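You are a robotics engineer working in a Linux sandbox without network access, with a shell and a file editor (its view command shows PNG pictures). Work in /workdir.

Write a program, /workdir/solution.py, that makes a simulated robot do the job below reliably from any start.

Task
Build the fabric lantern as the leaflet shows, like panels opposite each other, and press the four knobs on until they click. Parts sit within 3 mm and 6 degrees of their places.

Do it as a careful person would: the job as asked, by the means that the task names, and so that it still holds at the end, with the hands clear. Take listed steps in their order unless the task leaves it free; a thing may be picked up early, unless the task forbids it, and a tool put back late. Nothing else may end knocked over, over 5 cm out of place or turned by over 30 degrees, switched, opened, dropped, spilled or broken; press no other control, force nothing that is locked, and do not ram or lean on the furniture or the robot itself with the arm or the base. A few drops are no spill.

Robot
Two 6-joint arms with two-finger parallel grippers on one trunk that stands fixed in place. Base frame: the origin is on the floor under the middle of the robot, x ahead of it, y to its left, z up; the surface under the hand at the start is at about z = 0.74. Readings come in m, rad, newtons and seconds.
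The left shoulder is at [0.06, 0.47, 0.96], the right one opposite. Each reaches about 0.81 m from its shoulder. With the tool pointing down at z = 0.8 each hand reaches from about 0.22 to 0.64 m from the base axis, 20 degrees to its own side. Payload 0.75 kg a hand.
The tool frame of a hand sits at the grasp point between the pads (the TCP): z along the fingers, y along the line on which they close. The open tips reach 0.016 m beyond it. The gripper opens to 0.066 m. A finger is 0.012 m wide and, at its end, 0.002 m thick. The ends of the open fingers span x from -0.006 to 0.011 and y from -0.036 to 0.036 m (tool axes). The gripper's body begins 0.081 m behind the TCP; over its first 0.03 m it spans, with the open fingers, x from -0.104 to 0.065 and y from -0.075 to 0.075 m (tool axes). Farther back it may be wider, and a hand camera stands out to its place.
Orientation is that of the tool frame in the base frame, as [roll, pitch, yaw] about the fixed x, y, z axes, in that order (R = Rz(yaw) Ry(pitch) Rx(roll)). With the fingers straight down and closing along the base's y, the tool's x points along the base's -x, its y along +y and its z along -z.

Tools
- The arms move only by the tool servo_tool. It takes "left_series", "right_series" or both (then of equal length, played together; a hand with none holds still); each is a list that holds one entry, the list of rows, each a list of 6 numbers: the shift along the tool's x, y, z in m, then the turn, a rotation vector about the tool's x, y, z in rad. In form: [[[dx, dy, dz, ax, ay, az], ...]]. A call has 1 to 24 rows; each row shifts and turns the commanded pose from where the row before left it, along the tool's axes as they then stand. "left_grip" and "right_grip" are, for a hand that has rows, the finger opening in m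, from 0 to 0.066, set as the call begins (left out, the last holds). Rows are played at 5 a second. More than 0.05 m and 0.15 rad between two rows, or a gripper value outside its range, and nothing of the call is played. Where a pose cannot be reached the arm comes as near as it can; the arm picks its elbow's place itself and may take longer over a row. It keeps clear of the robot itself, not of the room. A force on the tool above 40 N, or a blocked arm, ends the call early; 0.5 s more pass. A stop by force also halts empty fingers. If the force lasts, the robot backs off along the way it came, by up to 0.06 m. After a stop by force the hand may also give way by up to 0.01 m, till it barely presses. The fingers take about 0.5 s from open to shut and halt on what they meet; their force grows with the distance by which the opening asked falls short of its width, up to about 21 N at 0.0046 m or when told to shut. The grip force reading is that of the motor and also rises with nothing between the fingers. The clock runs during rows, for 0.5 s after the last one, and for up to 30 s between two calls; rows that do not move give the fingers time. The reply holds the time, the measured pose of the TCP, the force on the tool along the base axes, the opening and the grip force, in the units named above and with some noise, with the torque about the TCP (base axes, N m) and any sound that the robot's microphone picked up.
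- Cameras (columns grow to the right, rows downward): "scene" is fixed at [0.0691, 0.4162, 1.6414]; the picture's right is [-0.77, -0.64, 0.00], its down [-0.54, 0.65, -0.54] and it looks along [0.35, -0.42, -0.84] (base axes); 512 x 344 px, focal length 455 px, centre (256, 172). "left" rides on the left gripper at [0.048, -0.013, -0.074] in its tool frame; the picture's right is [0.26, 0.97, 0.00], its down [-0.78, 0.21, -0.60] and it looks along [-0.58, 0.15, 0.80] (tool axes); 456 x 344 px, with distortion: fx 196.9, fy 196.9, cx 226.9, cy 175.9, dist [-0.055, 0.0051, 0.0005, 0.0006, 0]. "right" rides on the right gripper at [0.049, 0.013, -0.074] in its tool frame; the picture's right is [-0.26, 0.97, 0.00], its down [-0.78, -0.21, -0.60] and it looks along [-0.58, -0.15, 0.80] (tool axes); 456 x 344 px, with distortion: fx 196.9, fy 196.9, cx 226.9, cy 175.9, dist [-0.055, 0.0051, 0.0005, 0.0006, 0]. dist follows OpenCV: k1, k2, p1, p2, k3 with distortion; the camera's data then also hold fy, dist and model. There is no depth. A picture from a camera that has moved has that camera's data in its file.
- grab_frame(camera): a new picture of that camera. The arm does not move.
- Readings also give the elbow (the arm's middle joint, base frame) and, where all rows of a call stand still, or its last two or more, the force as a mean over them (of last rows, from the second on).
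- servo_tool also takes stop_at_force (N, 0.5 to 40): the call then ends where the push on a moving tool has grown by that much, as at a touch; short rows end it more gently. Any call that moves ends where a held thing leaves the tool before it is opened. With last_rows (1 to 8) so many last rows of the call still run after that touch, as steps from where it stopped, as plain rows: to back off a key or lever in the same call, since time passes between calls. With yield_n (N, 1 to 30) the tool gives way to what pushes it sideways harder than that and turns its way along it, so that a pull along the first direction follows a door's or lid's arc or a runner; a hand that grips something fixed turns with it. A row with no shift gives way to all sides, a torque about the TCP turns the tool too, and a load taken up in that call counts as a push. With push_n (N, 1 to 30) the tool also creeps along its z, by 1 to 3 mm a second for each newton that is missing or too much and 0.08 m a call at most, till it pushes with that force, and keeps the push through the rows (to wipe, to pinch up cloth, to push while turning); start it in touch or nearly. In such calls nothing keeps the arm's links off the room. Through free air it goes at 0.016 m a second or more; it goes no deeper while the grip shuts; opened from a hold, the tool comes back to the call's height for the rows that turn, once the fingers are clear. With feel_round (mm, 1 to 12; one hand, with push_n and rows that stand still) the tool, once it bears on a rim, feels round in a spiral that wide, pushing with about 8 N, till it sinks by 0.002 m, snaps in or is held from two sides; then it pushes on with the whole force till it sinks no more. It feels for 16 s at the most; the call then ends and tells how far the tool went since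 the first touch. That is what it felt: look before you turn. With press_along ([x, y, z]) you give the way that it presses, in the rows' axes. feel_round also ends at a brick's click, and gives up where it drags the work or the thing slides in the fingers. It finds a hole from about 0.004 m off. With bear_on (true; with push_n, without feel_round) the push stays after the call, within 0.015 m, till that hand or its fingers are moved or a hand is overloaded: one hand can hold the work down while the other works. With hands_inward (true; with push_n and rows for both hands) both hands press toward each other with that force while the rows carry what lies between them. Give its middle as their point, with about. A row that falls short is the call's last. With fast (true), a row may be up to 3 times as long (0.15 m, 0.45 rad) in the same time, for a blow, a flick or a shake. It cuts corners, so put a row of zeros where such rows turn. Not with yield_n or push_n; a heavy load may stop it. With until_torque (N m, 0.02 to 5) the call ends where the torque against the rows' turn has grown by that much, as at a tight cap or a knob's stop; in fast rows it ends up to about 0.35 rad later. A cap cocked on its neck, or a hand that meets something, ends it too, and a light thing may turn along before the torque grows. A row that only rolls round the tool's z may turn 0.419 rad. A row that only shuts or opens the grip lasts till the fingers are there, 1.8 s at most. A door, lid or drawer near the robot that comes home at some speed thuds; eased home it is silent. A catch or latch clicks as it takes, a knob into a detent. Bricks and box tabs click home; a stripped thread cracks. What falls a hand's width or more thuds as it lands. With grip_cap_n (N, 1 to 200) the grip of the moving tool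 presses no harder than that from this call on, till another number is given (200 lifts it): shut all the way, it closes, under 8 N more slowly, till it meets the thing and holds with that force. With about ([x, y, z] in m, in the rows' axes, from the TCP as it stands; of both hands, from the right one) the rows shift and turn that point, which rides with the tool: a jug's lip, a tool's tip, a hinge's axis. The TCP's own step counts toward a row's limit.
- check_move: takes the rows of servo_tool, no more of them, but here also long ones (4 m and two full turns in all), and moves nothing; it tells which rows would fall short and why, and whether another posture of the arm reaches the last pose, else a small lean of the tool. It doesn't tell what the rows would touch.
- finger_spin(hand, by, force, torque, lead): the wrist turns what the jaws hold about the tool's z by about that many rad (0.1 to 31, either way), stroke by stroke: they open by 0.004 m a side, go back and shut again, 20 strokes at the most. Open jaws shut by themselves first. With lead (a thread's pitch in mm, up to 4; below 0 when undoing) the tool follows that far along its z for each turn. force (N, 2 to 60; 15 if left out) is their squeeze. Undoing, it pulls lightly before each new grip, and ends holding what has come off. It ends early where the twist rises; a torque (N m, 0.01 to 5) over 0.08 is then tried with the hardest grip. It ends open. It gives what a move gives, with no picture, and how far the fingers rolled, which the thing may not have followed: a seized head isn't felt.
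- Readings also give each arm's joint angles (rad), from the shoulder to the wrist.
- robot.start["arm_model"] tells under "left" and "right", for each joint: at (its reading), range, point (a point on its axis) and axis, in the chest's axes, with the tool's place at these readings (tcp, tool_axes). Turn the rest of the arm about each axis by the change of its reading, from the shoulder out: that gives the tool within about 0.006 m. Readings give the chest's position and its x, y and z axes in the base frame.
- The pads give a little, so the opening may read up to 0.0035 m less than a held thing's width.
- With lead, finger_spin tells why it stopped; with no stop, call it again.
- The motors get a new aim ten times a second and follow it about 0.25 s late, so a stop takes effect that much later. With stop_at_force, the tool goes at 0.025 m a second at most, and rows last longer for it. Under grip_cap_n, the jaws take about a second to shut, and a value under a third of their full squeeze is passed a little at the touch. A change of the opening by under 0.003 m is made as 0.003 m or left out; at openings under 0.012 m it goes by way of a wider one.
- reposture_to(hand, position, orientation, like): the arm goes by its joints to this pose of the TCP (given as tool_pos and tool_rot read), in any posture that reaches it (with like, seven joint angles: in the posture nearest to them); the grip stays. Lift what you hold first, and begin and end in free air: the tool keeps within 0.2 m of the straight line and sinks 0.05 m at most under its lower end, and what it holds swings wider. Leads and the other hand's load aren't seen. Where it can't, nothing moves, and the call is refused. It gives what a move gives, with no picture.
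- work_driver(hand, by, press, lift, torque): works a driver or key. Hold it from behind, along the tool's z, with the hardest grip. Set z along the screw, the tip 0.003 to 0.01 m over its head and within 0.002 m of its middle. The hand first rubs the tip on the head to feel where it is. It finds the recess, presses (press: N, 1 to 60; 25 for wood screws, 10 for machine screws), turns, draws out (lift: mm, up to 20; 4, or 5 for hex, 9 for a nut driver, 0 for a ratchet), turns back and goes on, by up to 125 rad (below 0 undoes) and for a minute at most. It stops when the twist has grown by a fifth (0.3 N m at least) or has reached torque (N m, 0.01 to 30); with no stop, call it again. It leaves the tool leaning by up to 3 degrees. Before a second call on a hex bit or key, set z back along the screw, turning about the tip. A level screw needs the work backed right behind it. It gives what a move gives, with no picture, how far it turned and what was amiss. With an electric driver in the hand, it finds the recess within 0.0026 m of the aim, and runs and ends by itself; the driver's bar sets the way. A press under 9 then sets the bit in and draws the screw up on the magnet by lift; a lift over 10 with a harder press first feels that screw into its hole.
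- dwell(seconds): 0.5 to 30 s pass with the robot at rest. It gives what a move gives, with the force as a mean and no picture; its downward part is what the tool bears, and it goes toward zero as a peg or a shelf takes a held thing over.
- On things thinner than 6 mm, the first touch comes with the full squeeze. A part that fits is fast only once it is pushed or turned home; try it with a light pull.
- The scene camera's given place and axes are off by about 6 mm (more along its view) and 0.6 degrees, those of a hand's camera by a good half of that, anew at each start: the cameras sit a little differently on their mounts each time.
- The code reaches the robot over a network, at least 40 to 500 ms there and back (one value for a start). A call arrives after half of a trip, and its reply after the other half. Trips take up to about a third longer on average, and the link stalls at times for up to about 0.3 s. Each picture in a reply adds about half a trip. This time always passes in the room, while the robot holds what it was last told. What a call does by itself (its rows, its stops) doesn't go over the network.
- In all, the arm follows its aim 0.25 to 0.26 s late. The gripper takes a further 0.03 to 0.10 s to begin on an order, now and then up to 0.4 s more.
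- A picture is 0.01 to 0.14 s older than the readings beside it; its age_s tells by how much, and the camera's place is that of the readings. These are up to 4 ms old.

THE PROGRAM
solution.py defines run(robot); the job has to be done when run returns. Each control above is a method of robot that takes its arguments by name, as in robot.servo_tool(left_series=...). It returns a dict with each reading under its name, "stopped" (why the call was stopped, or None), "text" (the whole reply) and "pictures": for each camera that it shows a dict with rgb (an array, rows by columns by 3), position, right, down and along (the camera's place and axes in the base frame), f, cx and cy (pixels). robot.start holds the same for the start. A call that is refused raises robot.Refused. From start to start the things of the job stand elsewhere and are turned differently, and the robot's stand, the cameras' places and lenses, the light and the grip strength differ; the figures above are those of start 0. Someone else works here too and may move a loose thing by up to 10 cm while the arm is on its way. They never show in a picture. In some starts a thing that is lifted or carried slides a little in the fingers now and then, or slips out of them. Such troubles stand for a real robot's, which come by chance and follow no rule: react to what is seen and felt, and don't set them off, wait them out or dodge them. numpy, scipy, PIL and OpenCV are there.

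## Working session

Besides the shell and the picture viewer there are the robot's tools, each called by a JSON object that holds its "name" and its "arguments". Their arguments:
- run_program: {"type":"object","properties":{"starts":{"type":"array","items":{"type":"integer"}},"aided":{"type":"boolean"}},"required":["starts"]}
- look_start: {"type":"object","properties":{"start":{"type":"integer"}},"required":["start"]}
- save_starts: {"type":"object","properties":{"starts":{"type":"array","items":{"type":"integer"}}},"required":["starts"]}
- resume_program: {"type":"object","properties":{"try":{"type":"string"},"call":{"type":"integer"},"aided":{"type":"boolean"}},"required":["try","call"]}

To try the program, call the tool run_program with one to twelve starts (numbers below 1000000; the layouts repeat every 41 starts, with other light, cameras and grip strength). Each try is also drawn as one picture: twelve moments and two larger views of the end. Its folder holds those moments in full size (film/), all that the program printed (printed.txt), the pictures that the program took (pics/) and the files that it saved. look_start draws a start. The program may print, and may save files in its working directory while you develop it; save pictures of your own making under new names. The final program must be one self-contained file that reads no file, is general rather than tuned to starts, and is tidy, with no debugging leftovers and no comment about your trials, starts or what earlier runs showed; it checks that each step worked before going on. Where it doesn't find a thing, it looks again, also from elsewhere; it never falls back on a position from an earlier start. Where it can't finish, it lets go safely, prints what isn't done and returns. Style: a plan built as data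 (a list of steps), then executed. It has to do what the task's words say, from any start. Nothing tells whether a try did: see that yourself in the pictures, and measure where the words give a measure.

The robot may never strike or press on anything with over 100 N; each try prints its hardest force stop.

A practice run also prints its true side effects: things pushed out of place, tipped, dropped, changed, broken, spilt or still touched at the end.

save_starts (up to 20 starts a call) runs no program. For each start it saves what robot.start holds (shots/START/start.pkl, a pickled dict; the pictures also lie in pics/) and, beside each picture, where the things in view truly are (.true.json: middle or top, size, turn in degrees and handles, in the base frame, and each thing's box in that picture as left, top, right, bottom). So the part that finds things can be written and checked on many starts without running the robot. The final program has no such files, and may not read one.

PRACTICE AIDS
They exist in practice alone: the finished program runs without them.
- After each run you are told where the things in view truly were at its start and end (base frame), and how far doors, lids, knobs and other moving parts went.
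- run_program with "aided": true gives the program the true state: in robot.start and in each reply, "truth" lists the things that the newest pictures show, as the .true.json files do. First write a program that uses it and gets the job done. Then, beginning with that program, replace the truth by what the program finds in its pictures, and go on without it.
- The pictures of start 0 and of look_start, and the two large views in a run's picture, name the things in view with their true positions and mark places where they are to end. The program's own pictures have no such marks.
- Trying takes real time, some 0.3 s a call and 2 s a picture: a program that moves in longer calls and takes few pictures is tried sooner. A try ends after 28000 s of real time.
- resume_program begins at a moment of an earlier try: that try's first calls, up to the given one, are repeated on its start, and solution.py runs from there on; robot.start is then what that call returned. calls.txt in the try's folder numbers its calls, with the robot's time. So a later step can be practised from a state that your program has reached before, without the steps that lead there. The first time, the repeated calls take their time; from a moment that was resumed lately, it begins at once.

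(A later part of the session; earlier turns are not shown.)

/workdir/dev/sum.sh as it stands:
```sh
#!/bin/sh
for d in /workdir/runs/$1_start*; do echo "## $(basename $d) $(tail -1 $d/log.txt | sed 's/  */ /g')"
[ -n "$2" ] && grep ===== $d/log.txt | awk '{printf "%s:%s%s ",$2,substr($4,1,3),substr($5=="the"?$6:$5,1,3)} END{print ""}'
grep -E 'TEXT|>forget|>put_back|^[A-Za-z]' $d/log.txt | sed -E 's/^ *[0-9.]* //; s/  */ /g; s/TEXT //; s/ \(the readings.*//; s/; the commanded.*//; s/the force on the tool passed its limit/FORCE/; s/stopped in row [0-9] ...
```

{"name": "run_program", "arguments": {"starts": [1,5,7,9,23,8,10,11,12,13,14,15], "aided": true}}

```text
start 1: the program ran to its end; ended at 382 s after 154 calls; force stops 0; side effects: none; picture: runs/022_start1/film.png
truly, at the start (base frame, m): lantern base middle [0.573, -0.004, 0.752], turned -155.0 degrees; brass candle cup middle [0.342, -0.187, 0.75], turned -90.0 degrees; battery candle middle [0.393, -0.363, 0.769], turned -171.0 degrees; grooved post middle [0.597, 0.301, 0.835], turned -178.0 degrees; red lantern panel middle [0.539, -0.263, 0.815], turned 4.0 degrees; grooved post middle [0.598, 0.249, 0.835], turned 92.0 degrees; cream lantern panel middle [0.541, -0.304, 0.815], turned 4.0 degrees; grooved post middle [0.6, 0.197, 0.835], turned 92.0 degrees; red lantern panel middle [0.544, -0.352, 0.815], turned 4.0 degrees; grooved post middle [0.602, 0.145, 0.835], turned -178.0 degrees; cream lantern panel middle [0.548, -0.406, 0.815], turned 4.0 degrees; lantern top frame middle [0.44, 0.257, 0.768], turned -20.0 degrees; red knob middle [0.442, 0.048, 0.749], turned -119.0 degrees; red knob middle [0.437, -0.053, 0.749], turned 135.0 degrees; red knob middle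 [0.595, -0.192, 0.749], turned -137.0 degrees; red knob middle [0.429, 0.13, 0.749], turned -138.0 degrees
truly, at the end (base frame, m): lantern base middle [0.433, -0.047, 0.752], turned -154.0 degrees; brass candle cup middle [0.318, -0.306, 0.75], turned -110.0 degrees; battery candle middle [0.393, -0.363, 0.769], turned -171.0 degrees; grooved post middle [0.597, 0.301, 0.835], turned -178.0 degrees; red lantern panel middle [0.539, -0.263, 0.815], turned 4.0 degrees; grooved post middle [0.598, 0.249, 0.835], turned 92.0 degrees; cream lantern panel middle [0.541, -0.304, 0.815], turned 4.0 degrees; grooved post middle [0.6, 0.197, 0.835], turned 92.0 degrees; red lantern panel middle [0.544, -0.352, 0.815], turned 4.0 degrees; grooved post middle [0.602, 0.145, 0.835], turned -178.0 degrees; cream lantern panel middle [0.548, -0.406, 0.815], turned 4.0 degrees; lantern top frame middle [0.44, 0.257, 0.768], turned -20.0 degrees; red knob middle [0.487, 0.468, 0.749], turned -79.0 degrees; red knob middle [0.392, -0.255, 0.749], turned 135.0 degrees; red knob middle [0.595, -0.192, 0.749], turned -137.0 degrees; red knob middle [0.429, 0.13, 0.749], turned -138.0 degrees

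start 5: the program ran to its end; ended at 322 s after 133 calls; force stops 0; side effects: none; picture: runs/022_start5/film.png
truly, at the start (base frame, m): lantern base middle [0.523, -0.056, 0.752], turned -33.0 degrees; brass candle cup middle [0.455, -0.555, 0.75], turned 87.0 degrees; battery candle middle [0.286, -0.132, 0.769], turned 151.0 degrees; grooved post middle [0.577, 0.26, 0.835], turned -170.0 degrees; red lantern panel middle [0.452, -0.291, 0.815], turned 1.0 degrees; grooved post middle [0.586, 0.209, 0.835], turned 100.0 degrees; cream lantern panel middle [0.453, -0.333, 0.815], turned 1.0 degrees; grooved post middle [0.595, 0.158, 0.835], turned 100.0 degrees; red lantern panel middle [0.454, -0.381, 0.815], turned 1.0 degrees; grooved post middle [0.605, 0.107, 0.835], turned -170.0 degrees; cream lantern panel middle [0.455, -0.435, 0.815], turned 1.0 degrees; lantern top frame middle [0.437, 0.303, 0.768], turned 13.0 degrees; red knob middle [0.373, 0.057, 0.749], turned -74.0 degrees; red knob middle [0.398, -0.105, 0.749], turned 159.0 degrees; red knob middle [0.273, 0.163, 0.749], turned -140.0 degrees; red knob middle [0.574, -0.226, 0.749], turned -129.0 degrees
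truly, at the end (base frame, m): lantern base middle [0.424, -0.066, 0.752], turned -7.0 degrees; brass candle cup middle [0.455, -0.555, 0.75], turned 87.0 degrees; battery candle middle [0.3, -0.281, 0.769], turned 131.0 degrees; grooved post middle [0.577, 0.26, 0.835], turned -170.0 degrees; red lantern panel middle [0.452, -0.291, 0.815], turned 1.0 degrees; grooved post middle [0.586, 0.209, 0.835], turned 100.0 degrees; cream lantern panel middle [0.453, -0.333, 0.815], turned 1.0 degrees; grooved post middle [0.595, 0.158, 0.835], turned 100.0 degrees; red lantern panel middle [0.454, -0.381, 0.815], turned 1.0 degrees; grooved post middle [0.605, 0.107, 0.835], turned -170.0 degrees; cream lantern panel middle [0.455, -0.435, 0.815], turned 1.0 degrees; lantern top frame middle [0.437, 0.303, 0.768], turned 13.0 degrees; red knob middle [0.373, 0.057, 0.749], turned -74.0 degrees; red knob middle [0.45, -0.181, 0.749], turned 159.0 degrees; red knob middle [0.273, 0.163, 0.749], turned -140.0 degrees; red knob middle [0.574, -0.226, 0.749], turned -129.0 degrees

start 7: the program ran to its end; ended at 3200 s after 1547 calls; force stops 0; side effects: none; picture: runs/022_start7/film.png
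truly, at the start (base frame, m): lantern base middle [0.45, -0.047, 0.752], turned -65.0 degrees; brass candle cup middle [0.348, 0.101, 0.75], turned -134.0 degrees; battery candle middle [0.301, -0.015, 0.769], turned 13.0 degrees; grooved post middle [0.516, 0.334, 0.835], turned -167.0 degrees; red lantern panel middle [0.402, -0.23, 0.815], turned -31.0 degrees; grooved post middle [0.528, 0.283, 0.835], turned 103.0 degrees; cream lantern panel middle [0.38, -0.266, 0.815], turned -31.0 degrees; grooved post middle [0.539, 0.232, 0.835], turned 103.0 degrees; red lantern panel middle [0.356, -0.308, 0.815], turned -31.0 degrees; grooved post middle [0.551, 0.181, 0.835], turned -167.0 degrees; cream lantern panel middle [0.328, -0.354, 0.815], turned -31.0 degrees; lantern top frame middle [0.301, 0.337, 0.768], turned -72.0 degrees; red knob middle [0.262, -0.073, 0.749], turned 111.0 degrees; red knob middle [0.45, 0.12, 0.749], turned 106.0 degrees; red knob middle [0.213, 0.17, 0.749], turned 142.0 degrees; red knob middle [0.518, 0.085, 0.749], turned -3.0 degrees
truly, at the end (base frame, m): lantern base middle [0.3, -0.066, 0.752], turned -67.0 degrees; grooved post middle [0.365, -0.093, 0.835], turned 113.0 degrees; red lantern panel middle [0.28, -0.02, 0.833], turned 23.0 degrees; grooved post middle [0.273, -0.132, 0.835], turned 23.0 degrees; cream lantern panel middle [0.346, -0.047, 0.833], turned 113.0 degrees; grooved post middle [0.234, -0.04, 0.835], turned -67.0 degrees; red lantern panel middle [0.319, -0.113, 0.833], turned 23.0 degrees; grooved post middle [0.326, -0.001, 0.836], turned -157.0 degrees; cream lantern panel middle [0.253, -0.086, 0.833], turned 113.0 degrees; lantern top frame middle [0.3, -0.066, 0.932], turned 23.0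 degrees; red knob middle [0.234, -0.04, 0.923], turned -172.0 degrees; red knob middle [0.365, -0.093, 0.923], turned 92.0 degrees; red knob middle [0.326, -0.001, 0.923], turned -98.0 degrees; red knob middle [0.273, -0.132, 0.923], turned -35.0 degrees; panel block middle [0.366, -0.29, 0.752], turned -121.0 degrees

start 9: the program ran to its end; ended at 2090 s after 1174 calls; force stops 0; side effects: none; picture: runs/022_start9/film.png
truly, at the start (base frame, m): lantern base middle [0.363, -0.075, 0.752], turned 149.0 degrees; brass candle cup middle [0.228, -0.22, 0.75], turned 106.0 degrees; battery candle middle [0.257, 0.106, 0.769], turned 99.0 degrees; grooved post middle [0.491, 0.346, 0.835], turned 177.0 degrees; red lantern panel middle [0.379, -0.251, 0.815], turned -13.0 degrees; grooved post middle [0.488, 0.294, 0.835], turned 87.0 degrees; cream lantern panel middle [0.37, -0.292, 0.815], turned -13.0 degrees; grooved post middle [0.485, 0.242, 0.835], turned 87.0 degrees; red lantern panel middle [0.359, -0.339, 0.815], turned -13.0 degrees; grooved post middle [0.483, 0.19, 0.835], turned 177.0 degrees; cream lantern panel middle [0.347, -0.392, 0.815], turned -13.0 degrees; lantern top frame middle [0.24, 0.237, 0.768], turned 104.0 degrees; red knob middle [0.427, 0.096, 0.749], turned -143.0 degrees; red knob middle [0.497, 0.067, 0.749], turned 48.0 degrees; red knob middle [0.506, -0.032, 0.749], turned -82.0 degrees; panel block middle [0.364, -0.319, 0.752], turned -103.0 degrees
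truly, at the end (base frame, m): lantern base middle [0.303, -0.072, 0.752], turned 112.0 degrees; brass candle cup middle [0.302, -0.072, 0.767], turned -15.0 degrees; battery candle middle [0.301, -0.073, 0.79], turned -152.0 degrees; grooved post middle [0.496, 0.336, 0.835], turned 179.0 degrees; red lantern panel middle [0.379, -0.251, 0.815], turned -13.0 degrees; grooved post middle [0.496, 0.285, 0.835], turned 89.0 degrees; cream lantern panel middle [0.37, -0.292, 0.815], turned -13.0 degrees; grooved post middle [0.481, 0.237, 0.851], turned -1.0 degrees; red lantern panel middle [0.359, -0.339, 0.815], turned -13.0 degrees; grooved post middle [0.493, 0.181, 0.835], turned 178.0 degrees; cream lantern panel middle [0.347, -0.392, 0.815], turned -13.0 degrees; lantern top frame middle [0.24, 0.237, 0.768], turned 104.0 degrees; red knob middle [0.497, 0.067, 0.749], turned 48.0 degrees; red knob middle [0.506, -0.032, 0.749], turned -82.0 degrees; panel block middle [0.364, -0.319, 0.752], turned -103.0 degrees; post block middle [0.495, 0.259, 0.752], turned -91.0 degrees

start 23: the program ran to its end; ended at 484 s after 203 calls; force stops 0; side effects: none; picture: runs/022_start23/film.png
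truly, at the start (base frame, m): lantern base middle [0.433, 0.077, 0.752], turned -67.0 degrees; brass candle cup middle [0.618, -0.235, 0.75], turned 81.0 degrees; battery candle middle [0.437, -0.104, 0.769], turned 113.0 degrees; grooved post middle [0.589, 0.211, 0.835], turned -168.0 degrees; red lantern panel middle [0.449, -0.205, 0.815], turned 23.0 degrees; grooved post middle [0.6, 0.16, 0.835], turned 102.0 degrees; cream lantern panel middle [0.465, -0.244, 0.815], turned 23.0 degrees; grooved post middle [0.611, 0.109, 0.835], turned 102.0 degrees; red lantern panel middle [0.484, -0.288, 0.815], turned 23.0 degrees; grooved post middle [0.622, 0.059, 0.835], turned -168.0 degrees; cream lantern panel middle [0.505, -0.338, 0.815], turned 23.0 degrees; lantern top frame middle [0.44, 0.284, 0.768], turned 71.0 degrees; red knob middle [0.328, -0.13, 0.749], turned -111.0 degrees; red knob middle [0.552, -0.109, 0.749], turned -84.0 degrees; red knob middle [0.555, 0.353, 0.749], turned 162.0 degrees; red knob middle [0.31, -0.026, 0.749], turned -62.0 degrees
truly, at the end (base frame, m): lantern base middle [0.433, 0.077, 0.752], turned -67.0 degrees; brass candle cup middle [0.618, -0.235, 0.75], turned 81.0 degrees; battery candle middle [0.321, -0.329, 0.769], turned 153.0 degrees; grooved post middle [0.589, 0.211, 0.835], turned -168.0 degrees; red lantern panel middle [0.449, -0.205, 0.815], turned 23.0 degrees; grooved post middle [0.6, 0.16, 0.835], turned 102.0 degrees; cream lantern panel middle [0.465, -0.244, 0.815], turned 23.0 degrees; grooved post middle [0.611, 0.109, 0.835], turned 102.0 degrees; red lantern panel middle [0.484, -0.288, 0.815], turned 23.0 degrees; grooved post middle [0.622, 0.059, 0.835], turned -168.0 degrees;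 cream lantern panel middle [0.505, -0.338, 0.815], turned 23.0 degrees; lantern top frame middle [0.44, 0.284, 0.768], turned 71.0 degrees; red knob middle [0.327, -0.209, 0.749], turned -112.0 degrees; red knob middle [0.552, -0.109, 0.749], turned -84.0 degrees; red knob middle [0.555, 0.353, 0.749], turned 162.0 degrees; red knob middle [0.37, -0.429, 0.749], turned -142.0 degrees

start 8: the program ran to its end; ended at 3453 s after 1690 calls; force stops 0; side effects: lantern post3 is still touched; picture: runs/022_start8/film.png
truly, at the start (base frame, m): lantern base middle [0.39, -0.084, 0.752], turned -95.0 degrees; brass candle cup middle [0.521, -0.127, 0.75], turned -58.0 degrees; battery candle middle [0.249, -0.197, 0.769], turned 15.0 degrees; grooved post middle [0.501, 0.296, 0.835], turned 172.0 degrees; red lantern panel middle [0.329, -0.291, 0.815], turned -4.0 degrees; grooved post middle [0.494, 0.244, 0.835], turned 82.0 degrees; cream lantern panel middle [0.326, -0.332, 0.815], turned -4.0 degrees; grooved post middle [0.487, 0.193, 0.835], turned 82.0 degrees; red lantern panel middle [0.323, -0.38, 0.815], turned -4.0 degrees; grooved post middle [0.48, 0.141, 0.835], turned 172.0 degrees; cream lantern panel middle [0.319, -0.434, 0.815], turned -4.0 degrees; lantern top frame middle [0.278, 0.272, 0.768], turned -80.0 degrees; red knob middle [0.338, -0.193, 0.749], turned -39.0 degrees; red knob middle [0.239, -0.037, 0.749], turned -141.0 degrees; red knob middle [0.262, 0.019, 0.749], turned -139.0 degrees; red knob middle [0.43, 0.07, 0.749], turned 23.0 degrees
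truly, at the end (base frame, m): lantern base middle [0.306, -0.072, 0.752], turned -69.0 degrees; brass candle cup middle [0.306, -0.072, 0.767], turned -63.0 degrees; battery candle middle [0.307, -0.072, 0.79], turned -125.0 degrees; grooved post middle [0.501, 0.299, 0.835], turned 171.0 degrees; red lantern panel middle [0.329, -0.291, 0.815], turned -4.0 degrees; grooved post middle [0.493, 0.247, 0.835], turned 81.0 degrees; cream lantern panel middle [0.326, -0.332, 0.815], turned -4.0 degrees; grooved post middle [0.277, -0.137, 0.835], turned 21.0 degrees; red lantern panel middle [0.323, -0.38, 0.815], turned -4.0 degrees; grooved post middle [0.239, -0.044, 0.855], turned 109.0 degrees; cream lantern panel middle [0.319, -0.434, 0.815], turned -4.0 degrees; lantern top frame middle [0.358, 0.261, 0.768], turned -81.0 degrees; red knob middle [0.499, -0.359, 0.749], turned -99.0 degrees; red knob middle [0.499, -0.261, 0.749], turned -61.0 degrees; red knob middle [0.35, 0.163, 0.749], turned 121.0 degrees; red knob middle [0.43, 0.07, 0.749], turned 23.0 degrees

start 10: the program ran to its end; ended at 223 s after 100 calls; force stops 0; side effects: none; picture: runs/022_start10/film.png
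truly, at the start (base frame, m): lantern base middle [0.361, -0.003, 0.752], turned -92.0 degrees; brass candle cup middle [0.326, -0.257, 0.75], turned 3.0 degrees; battery candle middle [0.288, -0.383, 0.769], turned 123.0 degrees; grooved post middle [0.478, 0.328, 0.835], turned -178.0 degrees; red lantern panel middle [0.454, -0.253, 0.815], turned 8.0 degrees; grooved post middle [0.479, 0.276, 0.835], turned 92.0 degrees; cream lantern panel middle [0.46, -0.294, 0.815], turned 8.0 degrees; grooved post middle [0.481, 0.224, 0.835], turned 92.0 degrees; red lantern panel middle [0.467, -0.341, 0.815], turned 8.0 degrees; grooved post middle [0.483, 0.173, 0.835], turned -178.0 degrees; cream lantern panel middle [0.475, -0.395, 0.815], turned 8.0 degrees; lantern top frame middle [0.34, 0.227, 0.768], turned 4.0 degrees; red knob middle [0.404, 0.108, 0.749], turned -74.0 degrees; red knob middle [0.237, -0.239, 0.749], turned 73.0 degrees; red knob middle [0.565, -0.038, 0.749], turned -111.0 degrees; red knob middle [0.544, 0.048, 0.749], turned -172.0 degrees
truly, at the end (base frame, m): lantern base middle [0.361, -0.003, 0.752], turned -92.0 degrees; brass candle cup middle [0.326, -0.257, 0.75], turned 3.0 degrees; battery candle middle [0.288, -0.383, 0.769], turned 123.0 degrees; grooved post middle [0.478, 0.328, 0.835], turned -178.0 degrees; red lantern panel middle [0.454, -0.253, 0.815], turned 8.0 degrees; grooved post middle [0.479, 0.276, 0.835], turned 92.0 degrees; cream lantern panel middle [0.46, -0.294, 0.815], turned 8.0 degrees; grooved post middle [0.481, 0.224, 0.835], turned 92.0 degrees; red lantern panel middle [0.467, -0.341, 0.815], turned 8.0 degrees; grooved post middle [0.483, 0.173, 0.835], turned -178.0 degrees; cream lantern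 panel middle [0.475, -0.395, 0.815], turned 8.0 degrees; lantern top frame middle [0.34, 0.227, 0.768], turned 4.0 degrees; red knob middle [0.404, 0.108, 0.749], turned -74.0 degrees; red knob middle [0.237, -0.239, 0.749], turned 73.0 degrees; red knob middle [0.565, -0.038, 0.749], turned -111.0 degrees; red knob middle [0.544, 0.048, 0.749], turned -172.0 degrees

start 11: the program ran to its end; ended at 2956 s after 1619 calls; force stops 0; side effects: lantern post2 is still touched; picture: runs/022_start11/film.png
truly, at the start (base frame, m): lantern base middle [0.534, 0.039, 0.752], turned 3.0 degrees; brass candle cup middle [0.559, -0.211, 0.75], turned -61.0 degrees; battery candle middle [0.3, -0.297, 0.769], turned 157.0 degrees; grooved post middle [0.548, 0.324, 0.835], turned -178.0 degrees; red lantern panel middle [0.438, -0.165, 0.815], turned -9.0 degrees; grooved post middle [0.55, 0.272, 0.835], turned 92.0 degrees; cream lantern panel middle [0.431, -0.206, 0.815], turned -9.0 degrees; grooved post middle [0.552, 0.22, 0.835], turned 92.0 degrees; red lantern panel middle [0.423, -0.254, 0.815], turned -9.0 degrees; grooved post middle [0.553, 0.168, 0.835], turned -178.0 degrees; cream lantern panel middle [0.415, -0.307, 0.815], turned -9.0 degrees; lantern top frame middle [0.379, 0.226, 0.768], turned -156.0 degrees; red knob middle [0.33, 0.086, 0.749], turned -154.0 degrees; red knob middle [0.559, -0.112, 0.749], turned 23.0 degrees; red knob middle [0.369, 0.362, 0.749], turned 87.0 degrees; red knob middle [0.266, -0.115, 0.749], turned 43.0 degrees
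truly, at the end (base frame, m): lantern base middle [0.305, -0.026, 0.752], turned -62.0 degrees; brass candle cup middle [0.305, -0.026, 0.767], turned 31.0 degrees; battery candle middle [0.304, -0.026, 0.79], turned -115.0 degrees; grooved post middle [0.548, 0.324, 0.835], turned -178.0 degrees; red lantern panel middle [0.438, -0.165, 0.815], turned -9.0 degrees; grooved post middle [0.55, 0.272, 0.835], turned 92.0 degrees; cream lantern panel middle [0.431, -0.206, 0.815], turned -9.0 degrees; grooved post middle [0.287, -0.094, 0.852], turned 27.0 degrees; red lantern panel middle [0.423, -0.254, 0.815], turned -9.0 degrees; grooved post middle [0.553, 0.168, 0.835], turned -178.0 degrees; cream lantern panel middle [0.415, -0.307, 0.815], turned -9.0 degrees; lantern top frame middle [0.379, 0.226, 0.768], turned -156.0 degrees; red knob middle [0.492, -0.436, 0.749], turned 121.0 degrees; red knob middle [0.559, -0.112, 0.749], turned 23.0 degrees; panel block middle [0.427, -0.233, 0.752], turned -99.0 degrees

start 12: the program ran to its end; ended at 309 s after 132 calls; force stops 0; side effects: none; picture: runs/022_start12/film.png
truly, at the start (base frame, m): lantern base middle [0.418, -0.068, 0.752], turned -74.0 degrees; brass candle cup middle [0.339, -0.366, 0.75], turned 108.0 degrees; battery candle middle [0.284, -0.035, 0.769], turned -78.0 degrees; grooved post middle [0.545, 0.256, 0.835], turned 175.0 degrees; red lantern panel middle [0.517, -0.249, 0.815], turned 2.0 degrees; grooved post middle [0.541, 0.204, 0.835], turned 85.0 degrees; cream lantern panel middle [0.518, -0.291, 0.815], turned 2.0 degrees; grooved post middle [0.537, 0.152, 0.835], turned 85.0 degrees; red lantern panel middle [0.52, -0.339, 0.815],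 turned 2.0 degrees; grooved post middle [0.533, 0.1, 0.835], turned 175.0 degrees; cream lantern panel middle [0.521, -0.393, 0.815], turned 2.0 degrees; lantern top frame middle [0.384, 0.16, 0.768], turned -16.0 degrees; red knob middle [0.321, 0.306, 0.749], turned -80.0 degrees; red knob middle [0.408, -0.199, 0.749], turned 116.0 degrees; red knob middle [0.298, -0.179, 0.749], turned -170.0 degrees; red knob middle [0.25, -0.163, 0.749], turned 72.0 degrees
truly, at the end (base frame, m): lantern base middle [0.34, -0.073, 0.752], turned -70.0 degrees; brass candle cup middle [0.339, -0.366, 0.75], turned 108.0 degrees; battery candle middle [0.348, -0.259, 0.769], turned -78.0 degrees; grooved post middle [0.545, 0.256, 0.835], turned 175.0 degrees; red lantern panel middle [0.517, -0.249, 0.815], turned 2.0 degrees; grooved post middle [0.541, 0.204, 0.835], turned 85.0 degrees; cream lantern panel middle [0.518, -0.291, 0.815], turned 2.0 degrees; grooved post middle [0.537, 0.152, 0.835], turned 85.0 degrees; red lantern panel middle [0.52, -0.339, 0.815], turned 2.0 degrees; grooved post middle [0.533, 0.1, 0.835], turned 175.0 degrees; cream lantern panel middle [0.521, -0.393, 0.815], turned 2.0 degrees; lantern top frame middle [0.384, 0.16, 0.768], turned -16.0 degrees; red knob middle [0.321, 0.306, 0.749], turned -80.0 degrees; red knob middle [0.408, -0.199, 0.749], turned 116.0 degrees; red knob middle [0.372, -0.457, 0.749], turned 129.0 degrees; red knob middle [0.297, -0.458, 0.749], turned 52.0 degrees

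start 13: the program ran to its end; ended at 543 s after 249 calls; force stops 0; side effects: none; picture: runs/022_start13/film.png
truly, at the start (base frame, m): lantern base middle [0.461, -0.014, 0.752], turned -22.0 degrees; brass candle cup middle [0.318, -0.211, 0.75], turned -173.0 degrees; battery candle middle [0.288, -0.121, 0.769], turned 127.0 degrees; grooved post middle [0.529, 0.283, 0.835], turned -168.0 degrees; red lantern panel middle [0.49, -0.255, 0.815], turned -27.0 degrees; grooved post middle [0.539, 0.232, 0.835], turned 102.0 degrees; cream lantern panel middle [0.471, -0.293, 0.815], turned -27.0 degrees; grooved post middle [0.55, 0.181, 0.835], turned 102.0 degrees; red lantern panel middle [0.449, -0.335, 0.815], turned -27.0 degrees; grooved post middle [0.56, 0.131, 0.835], turned -168.0 degrees; cream lantern panel middle [0.424, -0.383, 0.815], turned -27.0 degrees; lantern top frame middle [0.335, 0.265, 0.768], turned -143.0 degrees; red knob middle [0.447, 0.116, 0.749], turned 158.0 degrees; red knob middle [0.379, 0.107, 0.749], turned 128.0 degrees; red knob middle [0.447, -0.145, 0.749], turned -84.0 degrees; red knob middle [0.325, 0.051, 0.749], turned 158.0 degrees
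truly, at the end (base frame, m): lantern base middle [0.398, -0.029, 0.752], turned -43.0 degrees; brass candle cup middle [0.318, -0.211, 0.75], turned -173.0 degrees; battery candle middle [0.293, -0.308, 0.769], turned 127.0 degrees; grooved post middle [0.529, 0.283, 0.835], turned -168.0 degrees; red lantern panel middle [0.49, -0.255, 0.815], turned -27.0 degrees; grooved post middle [0.539, 0.232, 0.835], turned 102.0 degrees; cream lantern panel middle [0.471, -0.293, 0.815], turned -27.0 degrees; grooved post middle [0.55, 0.181, 0.835], turned 102.0 degrees; red lantern panel middle [0.449, -0.335, 0.815], turned -27.0 degrees; grooved post middle [0.56, 0.131, 0.835], turned -168.0 degrees; cream lantern panel middle [0.424, -0.383, 0.815], turned -27.0 degrees; lantern top frame middle [0.335, 0.265, 0.768], turned -143.0 degrees; red knob middle [0.447, 0.116, 0.749], turned 158.0 degrees; red knob middle [0.379, 0.107, 0.749], turned 128.0 degrees; red knob middle [0.37, -0.482, 0.749], turned -145.0 degrees; panel block middle [0.458, -0.317, 0.752], turned -117.0 degrees

start 14: the program ran to its end; ended at 3303 s after 1625 calls; force stops 0; side effects: none; picture: runs/022_start14/film.png
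truly, at the start (base frame, m): lantern base middle [0.325, -0.014, 0.752], turned 0.0 degrees; brass candle cup middle [0.371, -0.291, 0.75], turned -72.0 degrees; battery candle middle [0.363, -0.176, 0.769], turned 136.0 degrees; grooved post middle [0.451, 0.295, 0.835], turned -178.0 degrees; red lantern panel middle [0.49, -0.242, 0.815], turned 1.0 degrees; grooved post middle [0.454, 0.243, 0.835], turned 92.0 degrees; cream lantern panel middle [0.491, -0.284, 0.815], turned 1.0 degrees; grooved post middle [0.456, 0.191, 0.835], turned 92.0 degrees; red lantern panel middle [0.492, -0.332, 0.815], turned 1.0 degrees; grooved post middle [0.458, 0.139, 0.835], turned -178.0 degrees; cream lantern panel middle [0.493, -0.386, 0.815], turned 1.0 degrees; lantern top frame middle [0.329, 0.263, 0.768], turned 86.0 degrees; red knob middle [0.461, -0.068, 0.749], turned 150.0 degrees; post block middle [0.455, 0.217, 0.752], turned -88.0 degrees; panel block middle [0.492, -0.311, 0.752], turned -89.0 degrees; leaflet middle [0.727, -0.043, 0.873], turned -100.0 degrees
truly, at the end (base frame, m): lantern base middle [0.295, -0.072, 0.752], turned 22.0 degrees; brass candle cup middle [0.295, -0.071, 0.767], turned 156.0 degrees; battery candle middle [0.295, -0.072, 0.79], turned 80.0 degrees; grooved post middle [0.36, -0.099, 0.835], turned 112.0 degrees; grooved post middle [0.267, -0.136, 0.835], turned 22.0 degrees; cream lantern panel middle [0.341, -0.052, 0.833], turned 112.0 degrees; red lantern panel middle [0.314, -0.117, 0.833], turned 22.0 degrees; grooved post middle [0.23, -0.044, 0.835], turned -68.0 degrees; cream lantern panel middle [0.248, -0.09, 0.833], turned 112.0 degrees; lantern top frame middle [0.295, -0.071, 0.932], turned -158.0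 degrees; red knob middle [0.323, -0.006, 0.923], turned 8.0 degrees; red knob middle [0.23, -0.044, 0.923], turned -79.0 degrees; panel block middle [0.491, -0.311, 0.752], turned -89.0 degrees; post block middle [0.454, 0.217, 0.752], turned -88.0 degrees

start 15: the program ran to its end; ended at 560 s after 277 calls; force stops 0; side effects: none; picture: runs/022_start15/film.png
truly, at the start (base frame, m): lantern base middle [0.443, -0.102, 0.752], turned 102.0 degrees; brass candle cup middle [0.251, -0.069, 0.75], turned -5.0 degrees; battery candle middle [0.287, 0.009, 0.769], turned 28.0 degrees; grooved post middle [0.427, 0.303, 0.835], turned 176.0 degrees; red lantern panel middle [0.294, -0.277, 0.815], turned -9.0 degrees; grooved post middle [0.424, 0.251, 0.835], turned 86.0 degrees; cream lantern panel middle [0.287, -0.318, 0.815], turned -9.0 degrees; grooved post middle [0.42, 0.199, 0.835], turned 86.0 degrees; red lantern panel middle [0.279, -0.365, 0.815], turned -9.0 degrees; grooved post middle [0.417, 0.147, 0.835], turned 176.0 degrees; cream lantern panel middle [0.27, -0.419, 0.815], turned -9.0 degrees; lantern top frame middle [0.239, 0.215, 0.768], turned -102.0 degrees; red knob middle [0.386, 0.06, 0.749], turned -174.0 degrees; red knob middle [0.382, 0.013, 0.749], turned 16.0 degrees; red knob middle [0.558, 0.248, 0.749], turned 99.0 degrees; red knob middle [0.501, 0.228, 0.749], turned -63.0 degrees
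truly, at the end (base frame, m): lantern base middle [0.443, -0.102, 0.752], turned 102.0 degrees; brass candle cup middle [0.251, -0.069, 0.75], turned -5.0 degrees; battery candle middle [0.287, 0.009, 0.769], turned 28.0 degrees; grooved post middle [0.427, 0.303, 0.835], turned 176.0 degrees; red lantern panel middle [0.294, -0.277, 0.815], turned -9.0 degrees; grooved post middle [0.424, 0.251, 0.835], turned 86.0 degrees; cream lantern panel middle [0.287, -0.318, 0.815], turned -9.0 degrees; grooved post middle [0.42, 0.199, 0.835], turned 86.0 degrees; red lantern panel middle [0.279, -0.365, 0.815], turned -9.0 degrees; grooved post middle [0.417, 0.147, 0.835], turned 176.0 degrees; cream lantern panel middle [0.27, -0.419, 0.815], turned -9.0 degrees; lantern top frame middle [0.239, 0.215, 0.768], turned -102.0 degrees; red knob middle [0.386, 0.06, 0.749], turned -174.0 degrees; red knob middle [0.382, 0.013, 0.749], turned 16.0 degrees; red knob middle [0.558, 0.248, 0.749], turned 99.0 degrees; red knob middle [0.501, 0.228, 0.749], turned -63.0 degrees
```

```bash
cd /workdir; dev/sum.sh 022 | cut -c1-170 | uniq -c -f2 | head -150
```

```text
      1 ## 022_start1  381.7 c154 real 398 cpu 47
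      1 lay the base between the arms: no knob was found|c100 >put_back base[579. -8. 752.]|c116 right hand out of reach, approached as far as the arm can: row 16 (row 16: the ar
      1 ## 022_start10  222.5 c100 real 271 cpu 44
      1 lay the base between the arms: no top frame was found|c51 >put_back base[362. -1. 752.]|lay the base between the arms: no cup was found|c65 >put_back base[363. -3. 752.]|
      1 ## 022_start11 2955.3 c1619 real 3573 cpu 286
      1 c85 >forget knob[333. 87. 749.]|lay the base between the arms: the knob is not where it was|c123 >put_back base[306. -26. 752.]|stand post 1 in its socket: the post did n
      1 ## 022_start12  308.6 c132 real 375 cpu 53
      1 c92 right hand out of reach, approached as far as the arm can: row 10 (row 10: the arm would meet the other ar|lay the base between the arms: the right arm was stopped: o
      1 ## 022_start13  543.4 c247 real 614 cpu 90
      1 find all parts: no panel rack was found|lay the base between the arms: no knob was found|c200 >put_back base[462. -16. 752.]|lay the base between the arms: no top frame w
      1 ## 022_start14 3303.2 c1625 real 3685 cpu 280
      1 find all parts: no panel rack was found|c214 >forget candle[ 367. -174. 769.]|c230 >put_back base[312. -57. 750.]|c245 >put_back base[298. -70. 753.]|stand post 2 in its 
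      1 ## 022_start15  560.1 c277 real 645 cpu 84
      1 find all parts: no panel rack was found|Not done: find all parts|
      1 ## 022_start23  484.0 c203 real 536 cpu 77
      1 find all parts: no panel rack was found|c141 >forget knob[ 331. -136. 749.]|lay the base between the arms: the knob is not where it was|lay the base between the arms: no 
      1 ## 022_start5  322.2 c133 real 344 cpu 38
      1 lay the base between the arms: no knob was found|c101 >put_back base[520. -62. 752.]|c120 right hand out of reach, approached as far as the arm can: row 18 (row 18: the a
      1 ## 022_start7 3199.4 c1547 real 3819 cpu 237
      1 c88 >put_back base[300. -70. 753.]|c95 >forget cup[349. 98. 750.]|set the cup into the base: the cup is not where it was|stand post 1 in its socket: the post did not ente
      1 ## 022_start8 3451.2 c1690 real 3967 cpu 272
      1 c73 >put_back base[301. -73. 751.]|c258 >forget top frame[273. 274. 768.]|stand post 1 in its socket: the post did not enter|c303 >put_back post[ 271. -137. 855.]|stand p
      1 ## 022_start9 2090.1 c1174 real 2500 cpu 198
      1 c53 >put_back base[302. -75. 751.]|set the cup into the base: there is no way to move the cup|c60 >forget cup[ 227. -223. 750.]|set the cup into the base: the cup is not 
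```

```bash
cd /workdir; cat dev/sum.sh dev/ins.sh dev/lg.sh; dev/sum.sh 022 | grep -A1 "start7 \|start14 \|start12 \|start9 " | cut -c1-1800
```

```text
#!/bin/sh
for d in /workdir/runs/$1_start*; do echo "## $(basename $d) $(tail -1 $d/log.txt | sed 's/  */ /g')"
[ -n "$2" ] && grep ===== $d/log.txt | awk '{printf "%s:%s%s ",$2,substr($4,1,3),substr($5=="the"?$6:$5,1,3)} END{print ""}'
grep -E 'TEXT|>forget|>put_back|^[A-Za-z]' $d/log.txt | sed -E 's/^ *[0-9.]* //; s/  */ /g; s/TEXT //; s/ \(the readings.*//; s/; the commanded.*//; s/the force on the tool passed its limit/FORCE/; s/stopped in row [0-9]+ //; s/(Not done: [^;]*);.*/\1/' | cut -c1-110 | uniq | tr '\n' '|'; echo; done
#!/bin/sh
# compact insertion log
/workdir/dev/lg.sh $1 $2 $3 400 | python -c "
import sys,re
for l in sys.stdin:
    l=l.strip()
    if '>' in l: print(l[:110]);continue
    if ' look ' in l:
        w=l.split(']');l=(w[0]+']' if len(w)>1 else ' '.join(l.split()[:3]))+' '+' '.join(x for x in w[-1].split() if x[0]=='*' or x[:3] in '${4:-bas}'.split(','))
    l=re.sub(r'move (.) (\d+) \[.*?\]',r'm\1',l).replace('look ','L').replace('OFF ','').replace('open ','')
    l=re.sub(r'F \[(.*?)\]',lambda m:'F'+','.join('%.0f'%float(x) for x in m[1].split()),l)
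    l=re.sub(r'\[(\S+ \S+ \S+) (\S+ \S+ \S+?) ?\]',lambda m:m[1]+' |'+','.join('%.0f'%float(x) for x in m[2].split()),l)
    print(l[:150])
"
#!/bin/sh
awk -v a=$2 -v b=$3 '{n=substr($2,2)+0; if(n>=a&&n<=b) print}' /workdir/runs/$1/log.txt | sed 's/^ *[0-9.]* //; s/  */ /g; s/\[ /[/g; s/\. / /g' | cut -c1-${4:-190}
## 022_start12  308.6 c132 real 375 cpu 53
c92 right hand out of reach, approached as far as the arm can: row 10 (row 10: the arm would meet the other ar|lay the base between the arms: the right arm was stopped: out of reach|c93 >put_back base[337. -73. 752.]|lay the base between the arms: no candle was found|c104 >put_back base[336. -74. 752.]|lay the base between the arms: no candle was found|c115 >put_back base[336. -75. 752.]|lay the base between the arms: no candle was found|c127 >put_back base[338. -74. 752.]|Not done: lay the base between the arms|
--
## 022_start14 3303.2 c1625 real 3685 cpu 280
find all parts: no panel rack was found|c214 >forget candle[ 367. -174. 769.]|c230 >put_back base[312. -57. 750.]|c245 >put_back base[298. -70. 753.]|stand post 2 in its socket: the post did not enter|c584 >put_back post[ 364. -100. 875.]|stand post 2 in its socket: the post did not enter|c754 >put_back post[361. -94. 855.]|stand post 2 in its socket: the post did not enter|c909 >put_back post[360. -97. 855.]|c1454 heard: snap|c1494 heard: snap|c1566 heard: snap|c1622 heard: snap|The lantern is built.|
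--
## 022_start7 3199.4 c1547 real 3819 cpu 237
c88 >put_back base[300. -70. 753.]|c95 >forget cup[349. 98. 750.]|set the cup into the base: the cup is not where it was|stand post 1 in its socket: the post did not enter|c364 >put_back post[ 274. -133. 862.]|stand post 2 in its socket: the post did not enter|c691 >put_back post[363. -95. 853.]|stand post 2 in its socket: the post did not enter|c891 >put_back post[367. -94. 861.]|c909 left hand out of reach, approached as far as the arm can: row 1 (row 1: the arm can't take that pose from|stand post 2 in its socket: the left arm was stopped: out of reach|c1265 heard: snap|c1312 heard: snap|c1506 heard: snap|c1544 heard: snap|The lantern is built.|
--
## 022_start9 2090.1 c1174 real 2500 cpu 198
c53 >put_back base[302. -75. 751.]|set the cup into the base: there is no way to move the cup|c60 >forget cup[ 227. -223. 750.]|set the cup into the base: the cup is not where it was|stand post 1 in its socket: the post has slid too far in the fingers|c333 >put_back post[ 274. -139. 854.]|stand post 1 in its socket: the post has slid too far in the fingers|c482 >put_back post[331. -11. 851.]|stand post 1 in its socket: the post did not enter|c682 >put_back post[482. 238. 855.]|stand post 1 in its socket: the post did not enter|c883 >put_back post[482. 239. 855.]|take the hands away: the post has slid too far in the fingers|c1069 >put_back post[515. 227. 859.]|c1169 left hand out of reach, approached as far as the arm can: row 5 (row 5: joint 5 at its end (1 is at the |take the hands away: the left arm was stopped: out of reach|Not done: stand post 1 in its socket|
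```

```bash
cd /workdir; grep -n "=====" runs/022_start11/log.txt; awk '/stand post 1/{p=1} p' runs/022_start11/log.txt | cut -c1-150 | sed -n 14,60p
```

```text
12:   2.8 c2  ===== find all parts
110: 153.8 c67  ===== lay the base between the arms
197: 308.1 c126  ===== set the cup into the base
234: 367.7 c155  ===== set the candle into the cup
275: 432.8 c187  ===== clear the space around the base
277: 432.8 c187  ===== stand post 1 in its socket
1183:1668.0 c907  ===== take the hands away
 461.9 c197   >insert  post[285. -92. 866.] base[306. -26. 752.]  
 461.9 c197    >post_watcher  left   False
 469.0 c199     move r 25 [ 287.7 -216.9  884.1] F [ 1.9 -0.3  3.7] open 55.9 
 469.0 c200    look r OFF [ 0.2  0.7 28.6  7.   1.7 -2.9] RK:95 red:100 cre:94 *pos:85 red:90 bas:79/82 top:87 RK:88 pos!:42/54 pos!:72 can:74 cup!:42
 469.0 c201    look l OFF [ 0.5  0.2 28.3  5.4  5.  -5.2] *pos:81 bas:99 RK:99 red!:72/72 cre!:58/85 can:100 cup:92 kno:100
 469.0 c201    again OFF [ 0.4  0.3 28.4  4.9  5.2 -5.2] *pos:86 *pos:82
 472.6 c202    move l 10 [284.3 -91.6 886.5] F [ 2.3 -4.1  2.8] open 17.3 OFF [ 0.6  0.4 19.5  1.5 -0.6 -6.9]
 472.6 c203    look r OFF [ 0.7  0.3 19.5  1.1 -0.7 -7. ] RK:95 red:100 cre:96 *pos:88 red:95 bas:78/82 top:86 RK:91 pos!:53/42 pos!:72 can:81 cup!:63
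 472.6 c204    look l OFF [ 1.4  0.1 19.2  2.7 -0.6 -7.5] *pos:82 bas:100 RK:98 red!:72/82 cre!:69/95 can:100 cup:85
 472.6 c204    again OFF [ 1.3  0.2 19.3  2.7 -0.6 -7.5] *pos:88 *pos:83
 476.3 c205    move l 10 [283.4 -91.1 883.2] F [ 1.2 -1.3  2.1] open 17.3 OFF [-0.1  1.5 16.3  3.1  0.8 -4.3]
 479.3 c206    move l 11 [283.9 -91.9 887.8] F [ 0.6 -1.9  2.2] open 17.3 OFF [-0.   0.3 20.9  0.3  1.1  3.4]
 479.3 c207    look r OFF [ 0.   0.1 20.9 -0.4  0.9  3.4] RK:95 red!:100 cre:93 *pos:87 red:94 bas:79/83 top:89 RK:91 pos!:53/54 pos!:87 can:83 cup!:4
 479.3 c208    look l OFF [ 0.5 -0.1 20.5  1.3  1.2  3.4] *pos:84 bas:98 RK:99 red!:72/84 cre!:69/86 can:100 cup:93
 479.3 c208    again OFF [ 0.5 -0.1 20.6  1.5  1.2  3.5] *pos:88 *pos:85
 482.0 c209    move l 5 [284.5 -92.8 882.8] F [ 0.9 -2.7  4.6] open 17.3 OFF [ 0.3 -1.2 15.8 -3.9 -0.8 -2.2]
 483.7 c210    move l 5 [285.1 -92.8 893. ] F [ 0.   0.4 -5.6] open 17.3 OFF [ 1.1 -1.6 26.1 -4.2 -2.9 -1.1]
 483.7 c211    look r OFF [ 1.1 -2.3 26.4 -8.5 -3.6 -1.1] RK:95 red!:100 cre:93 *pos:87 red:89 bas:80/82 top:93 RK:88 pos:65/78 can:90 cup!:50
 483.7 c212    look l OFF [ 1.9 -2.3 26.2 -4.3 -4.4 -1.9] *pos:80/80 bas:98 RK:99 red!:74/74 cre!:65/94 can:100 cup:91 kno:89
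 483.7 c212    again OFF [ 1.8 -2.2 26.2 -4.2 -4.  -1.8] *pos:86 *pos:78/79
 487.6 c213    move l 10 [282.2 -91.4 885.4] F [ 2.6 -7.7  2.5] open 17.3 OFF [-1.5  1.7 18.4  2.8  3.1  5.8]
 490.4 c214    move l 11 [282.5 -91.  885.2] F [ 2.8 -7.4  2. ] open 17.3 OFF [-1.   1.9 18.2  2.4  2.  -3.6]
 493.4 c215    move l 11 [283.3 -91.4 888.2] F [-0.7  1.6  0.9] open 17.3 OFF [-0.6  1.  21.2 -0.2  4.2 -4.2]
 493.4 c216    look r OFF [-0.4  0.7 21.2 -1.2  3.6 -4.2] RK:95 red!:100 cre:93 *pos:88 red:94 bas:80/85 top:89 RK:93 pos:65/79 can:83 cup!:37
 493.4 c217    look l OFF [ 0.4  0.4 20.9 -0.1  3.3 -4.7] *pos:79/83 bas:99 RK:93 red!:69/80 cre!:69/91 can:100 cup:93
 493.4 c217    again OFF [ 0.4  0.4 20.9  0.1  3.4 -4.6] *pos:83 *pos:79/79
 497.3 c218    move l 10 [282.7 -91.6 887.6] F [ 2.3 -7.   3.7] open 17.3 OFF [-1.   0.9 20.6 -1.   2.1  2.7]
 500.0 c219    move l 10 [282.9 -91.  886.1] F [ 2.5 -4.8  2.5] open 17.3 OFF [-0.4  1.5 19.1  0.6  0.4 -1.7]
 500.0 c220    look r OFF [-0.3  1.4 19.1  0.1  0.2 -1.6] RK:95 red!:100 cre:95 *pos:86 red:90 bas:77/85 top:95 RK:90 pos!:54/59 can:80 cup!:17
 500.0 c221    look l OFF [ 0.4  1.1 19.   1.   0.3 -1.1] *pos:79/79 bas:100 RK:94 red!:74/81 cre!:78/100 can:100 cup:93
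 500.0 c221    again OFF [ 0.3  1.2 19.   1.1  0.3 -1. ] *pos:83 *pos:79/79
 502.7 c222    move l 4 [283.1 -91.8 883. ] F [ 1.8 -4.8  2.3] open 17.3 OFF [-0.8  0.1 16.  -5.2  2.2  1.4]
 504.4 c223    move l 5 [283.7 -93.1 896.6] F [-6.  15.9 -2.9] open 17.3 OFF [-0.6 -1.4 29.6 -6.  -0.2 -5.7]
 504.4 c224    look r OFF [ -0.6  -2.2  29.9 -10.4  -0.6  -5.8] RK:95 red!:100 cre:93 *pos:81 red:93 bas:82 top:95 RK:95 pos!:51/57 can:70 cup!:44
 504.4 c225    look l OFF [ 0.3 -2.2 29.4 -5.1 -0.8 -5. ] *pos:82 bas:98 RK:97 red!:76/76 cre!:73/96 can:100 cup:91 kno:91
 504.4 c225    again OFF [ 0.2 -2.1 29.5 -4.9 -0.5 -4.9] *pos:82 *pos:82
 508.1 c226    move l 10 [282.9 -92.4 888.6] F [ 2.1 -6.8  3.4] open 17.3 OFF [-0.9 -0.2 21.5 -3.8 -1.3  0.9]
 510.8 c227    move l 10 [282.4 -92.3 889.3] F [-0.1  0.3  2. ] open 17.3 OFF [-1.8  0.3 22.2 -1.4  3.1  1.4]
 513.5 c228    move l 10 [282.9 -92.1 888.2] F [ 1.1 -3.2  2.7] open 17.3 OFF [-1.   0.3 21.1 -1.2  0.8 -0.4]
 513.5 c229    look r OFF [-0.8  0.2 21.2 -1.6  0.4 -0.2] RK:95 red!:100 cre:92 *pos:88 red:93 bas:80 top:97 RK:93 pos!:51/62 can:78 cup!:40
 513.5 c230    look l OFF [-0.3 -0.1 21.1 -0.5  0.4 -0.7] *pos:77/78 bas:98 RK:97 red!:71/84 cre!:70/92 can:100 cup:93
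 513.5 c230    again OFF [-0.3 -0.1 21.1 -0.3  0.4 -0.6] *pos:86 *pos:76/77
 517.4 c231    move l 10 [282.9 -92.6 889.2] F [ 1.6 -4.8  2.9] open 17.3 OFF [-1.1  0.  22.1  0.1  0.1 -1.9]
 520.1 c232    move l 10 [283.1 -91.3 886.1] F [ 2.9 -5.   3.5] open 17.3 OFF [-0.1  1.5 19.   3.2 -2.7 -3.9]
 522.8 c233    move l 10 [282.5 -92.2 886.1] F [ 2.4 -5.1  1.7] open 17.3 OFF [-1.2  0.6 19.  -0.4 -0.7  4.7]
 522.8 c234    look r OFF [-1.5 -0.5 19.  -1.2 -1.   6.9] RK:95 red!:100 cre:93 *pos:86 red:93 bas:77/93 top:95 RK:93 pos!:51/77 can:78 cup!:48
 522.8 c235    look l OFF [-0.3 -0.2 18.7  0.2 -2.8  6.9] *pos:80/81 bas:98 RK:94 red!:73/77 cre!:76/91 can:100 cup:93
```

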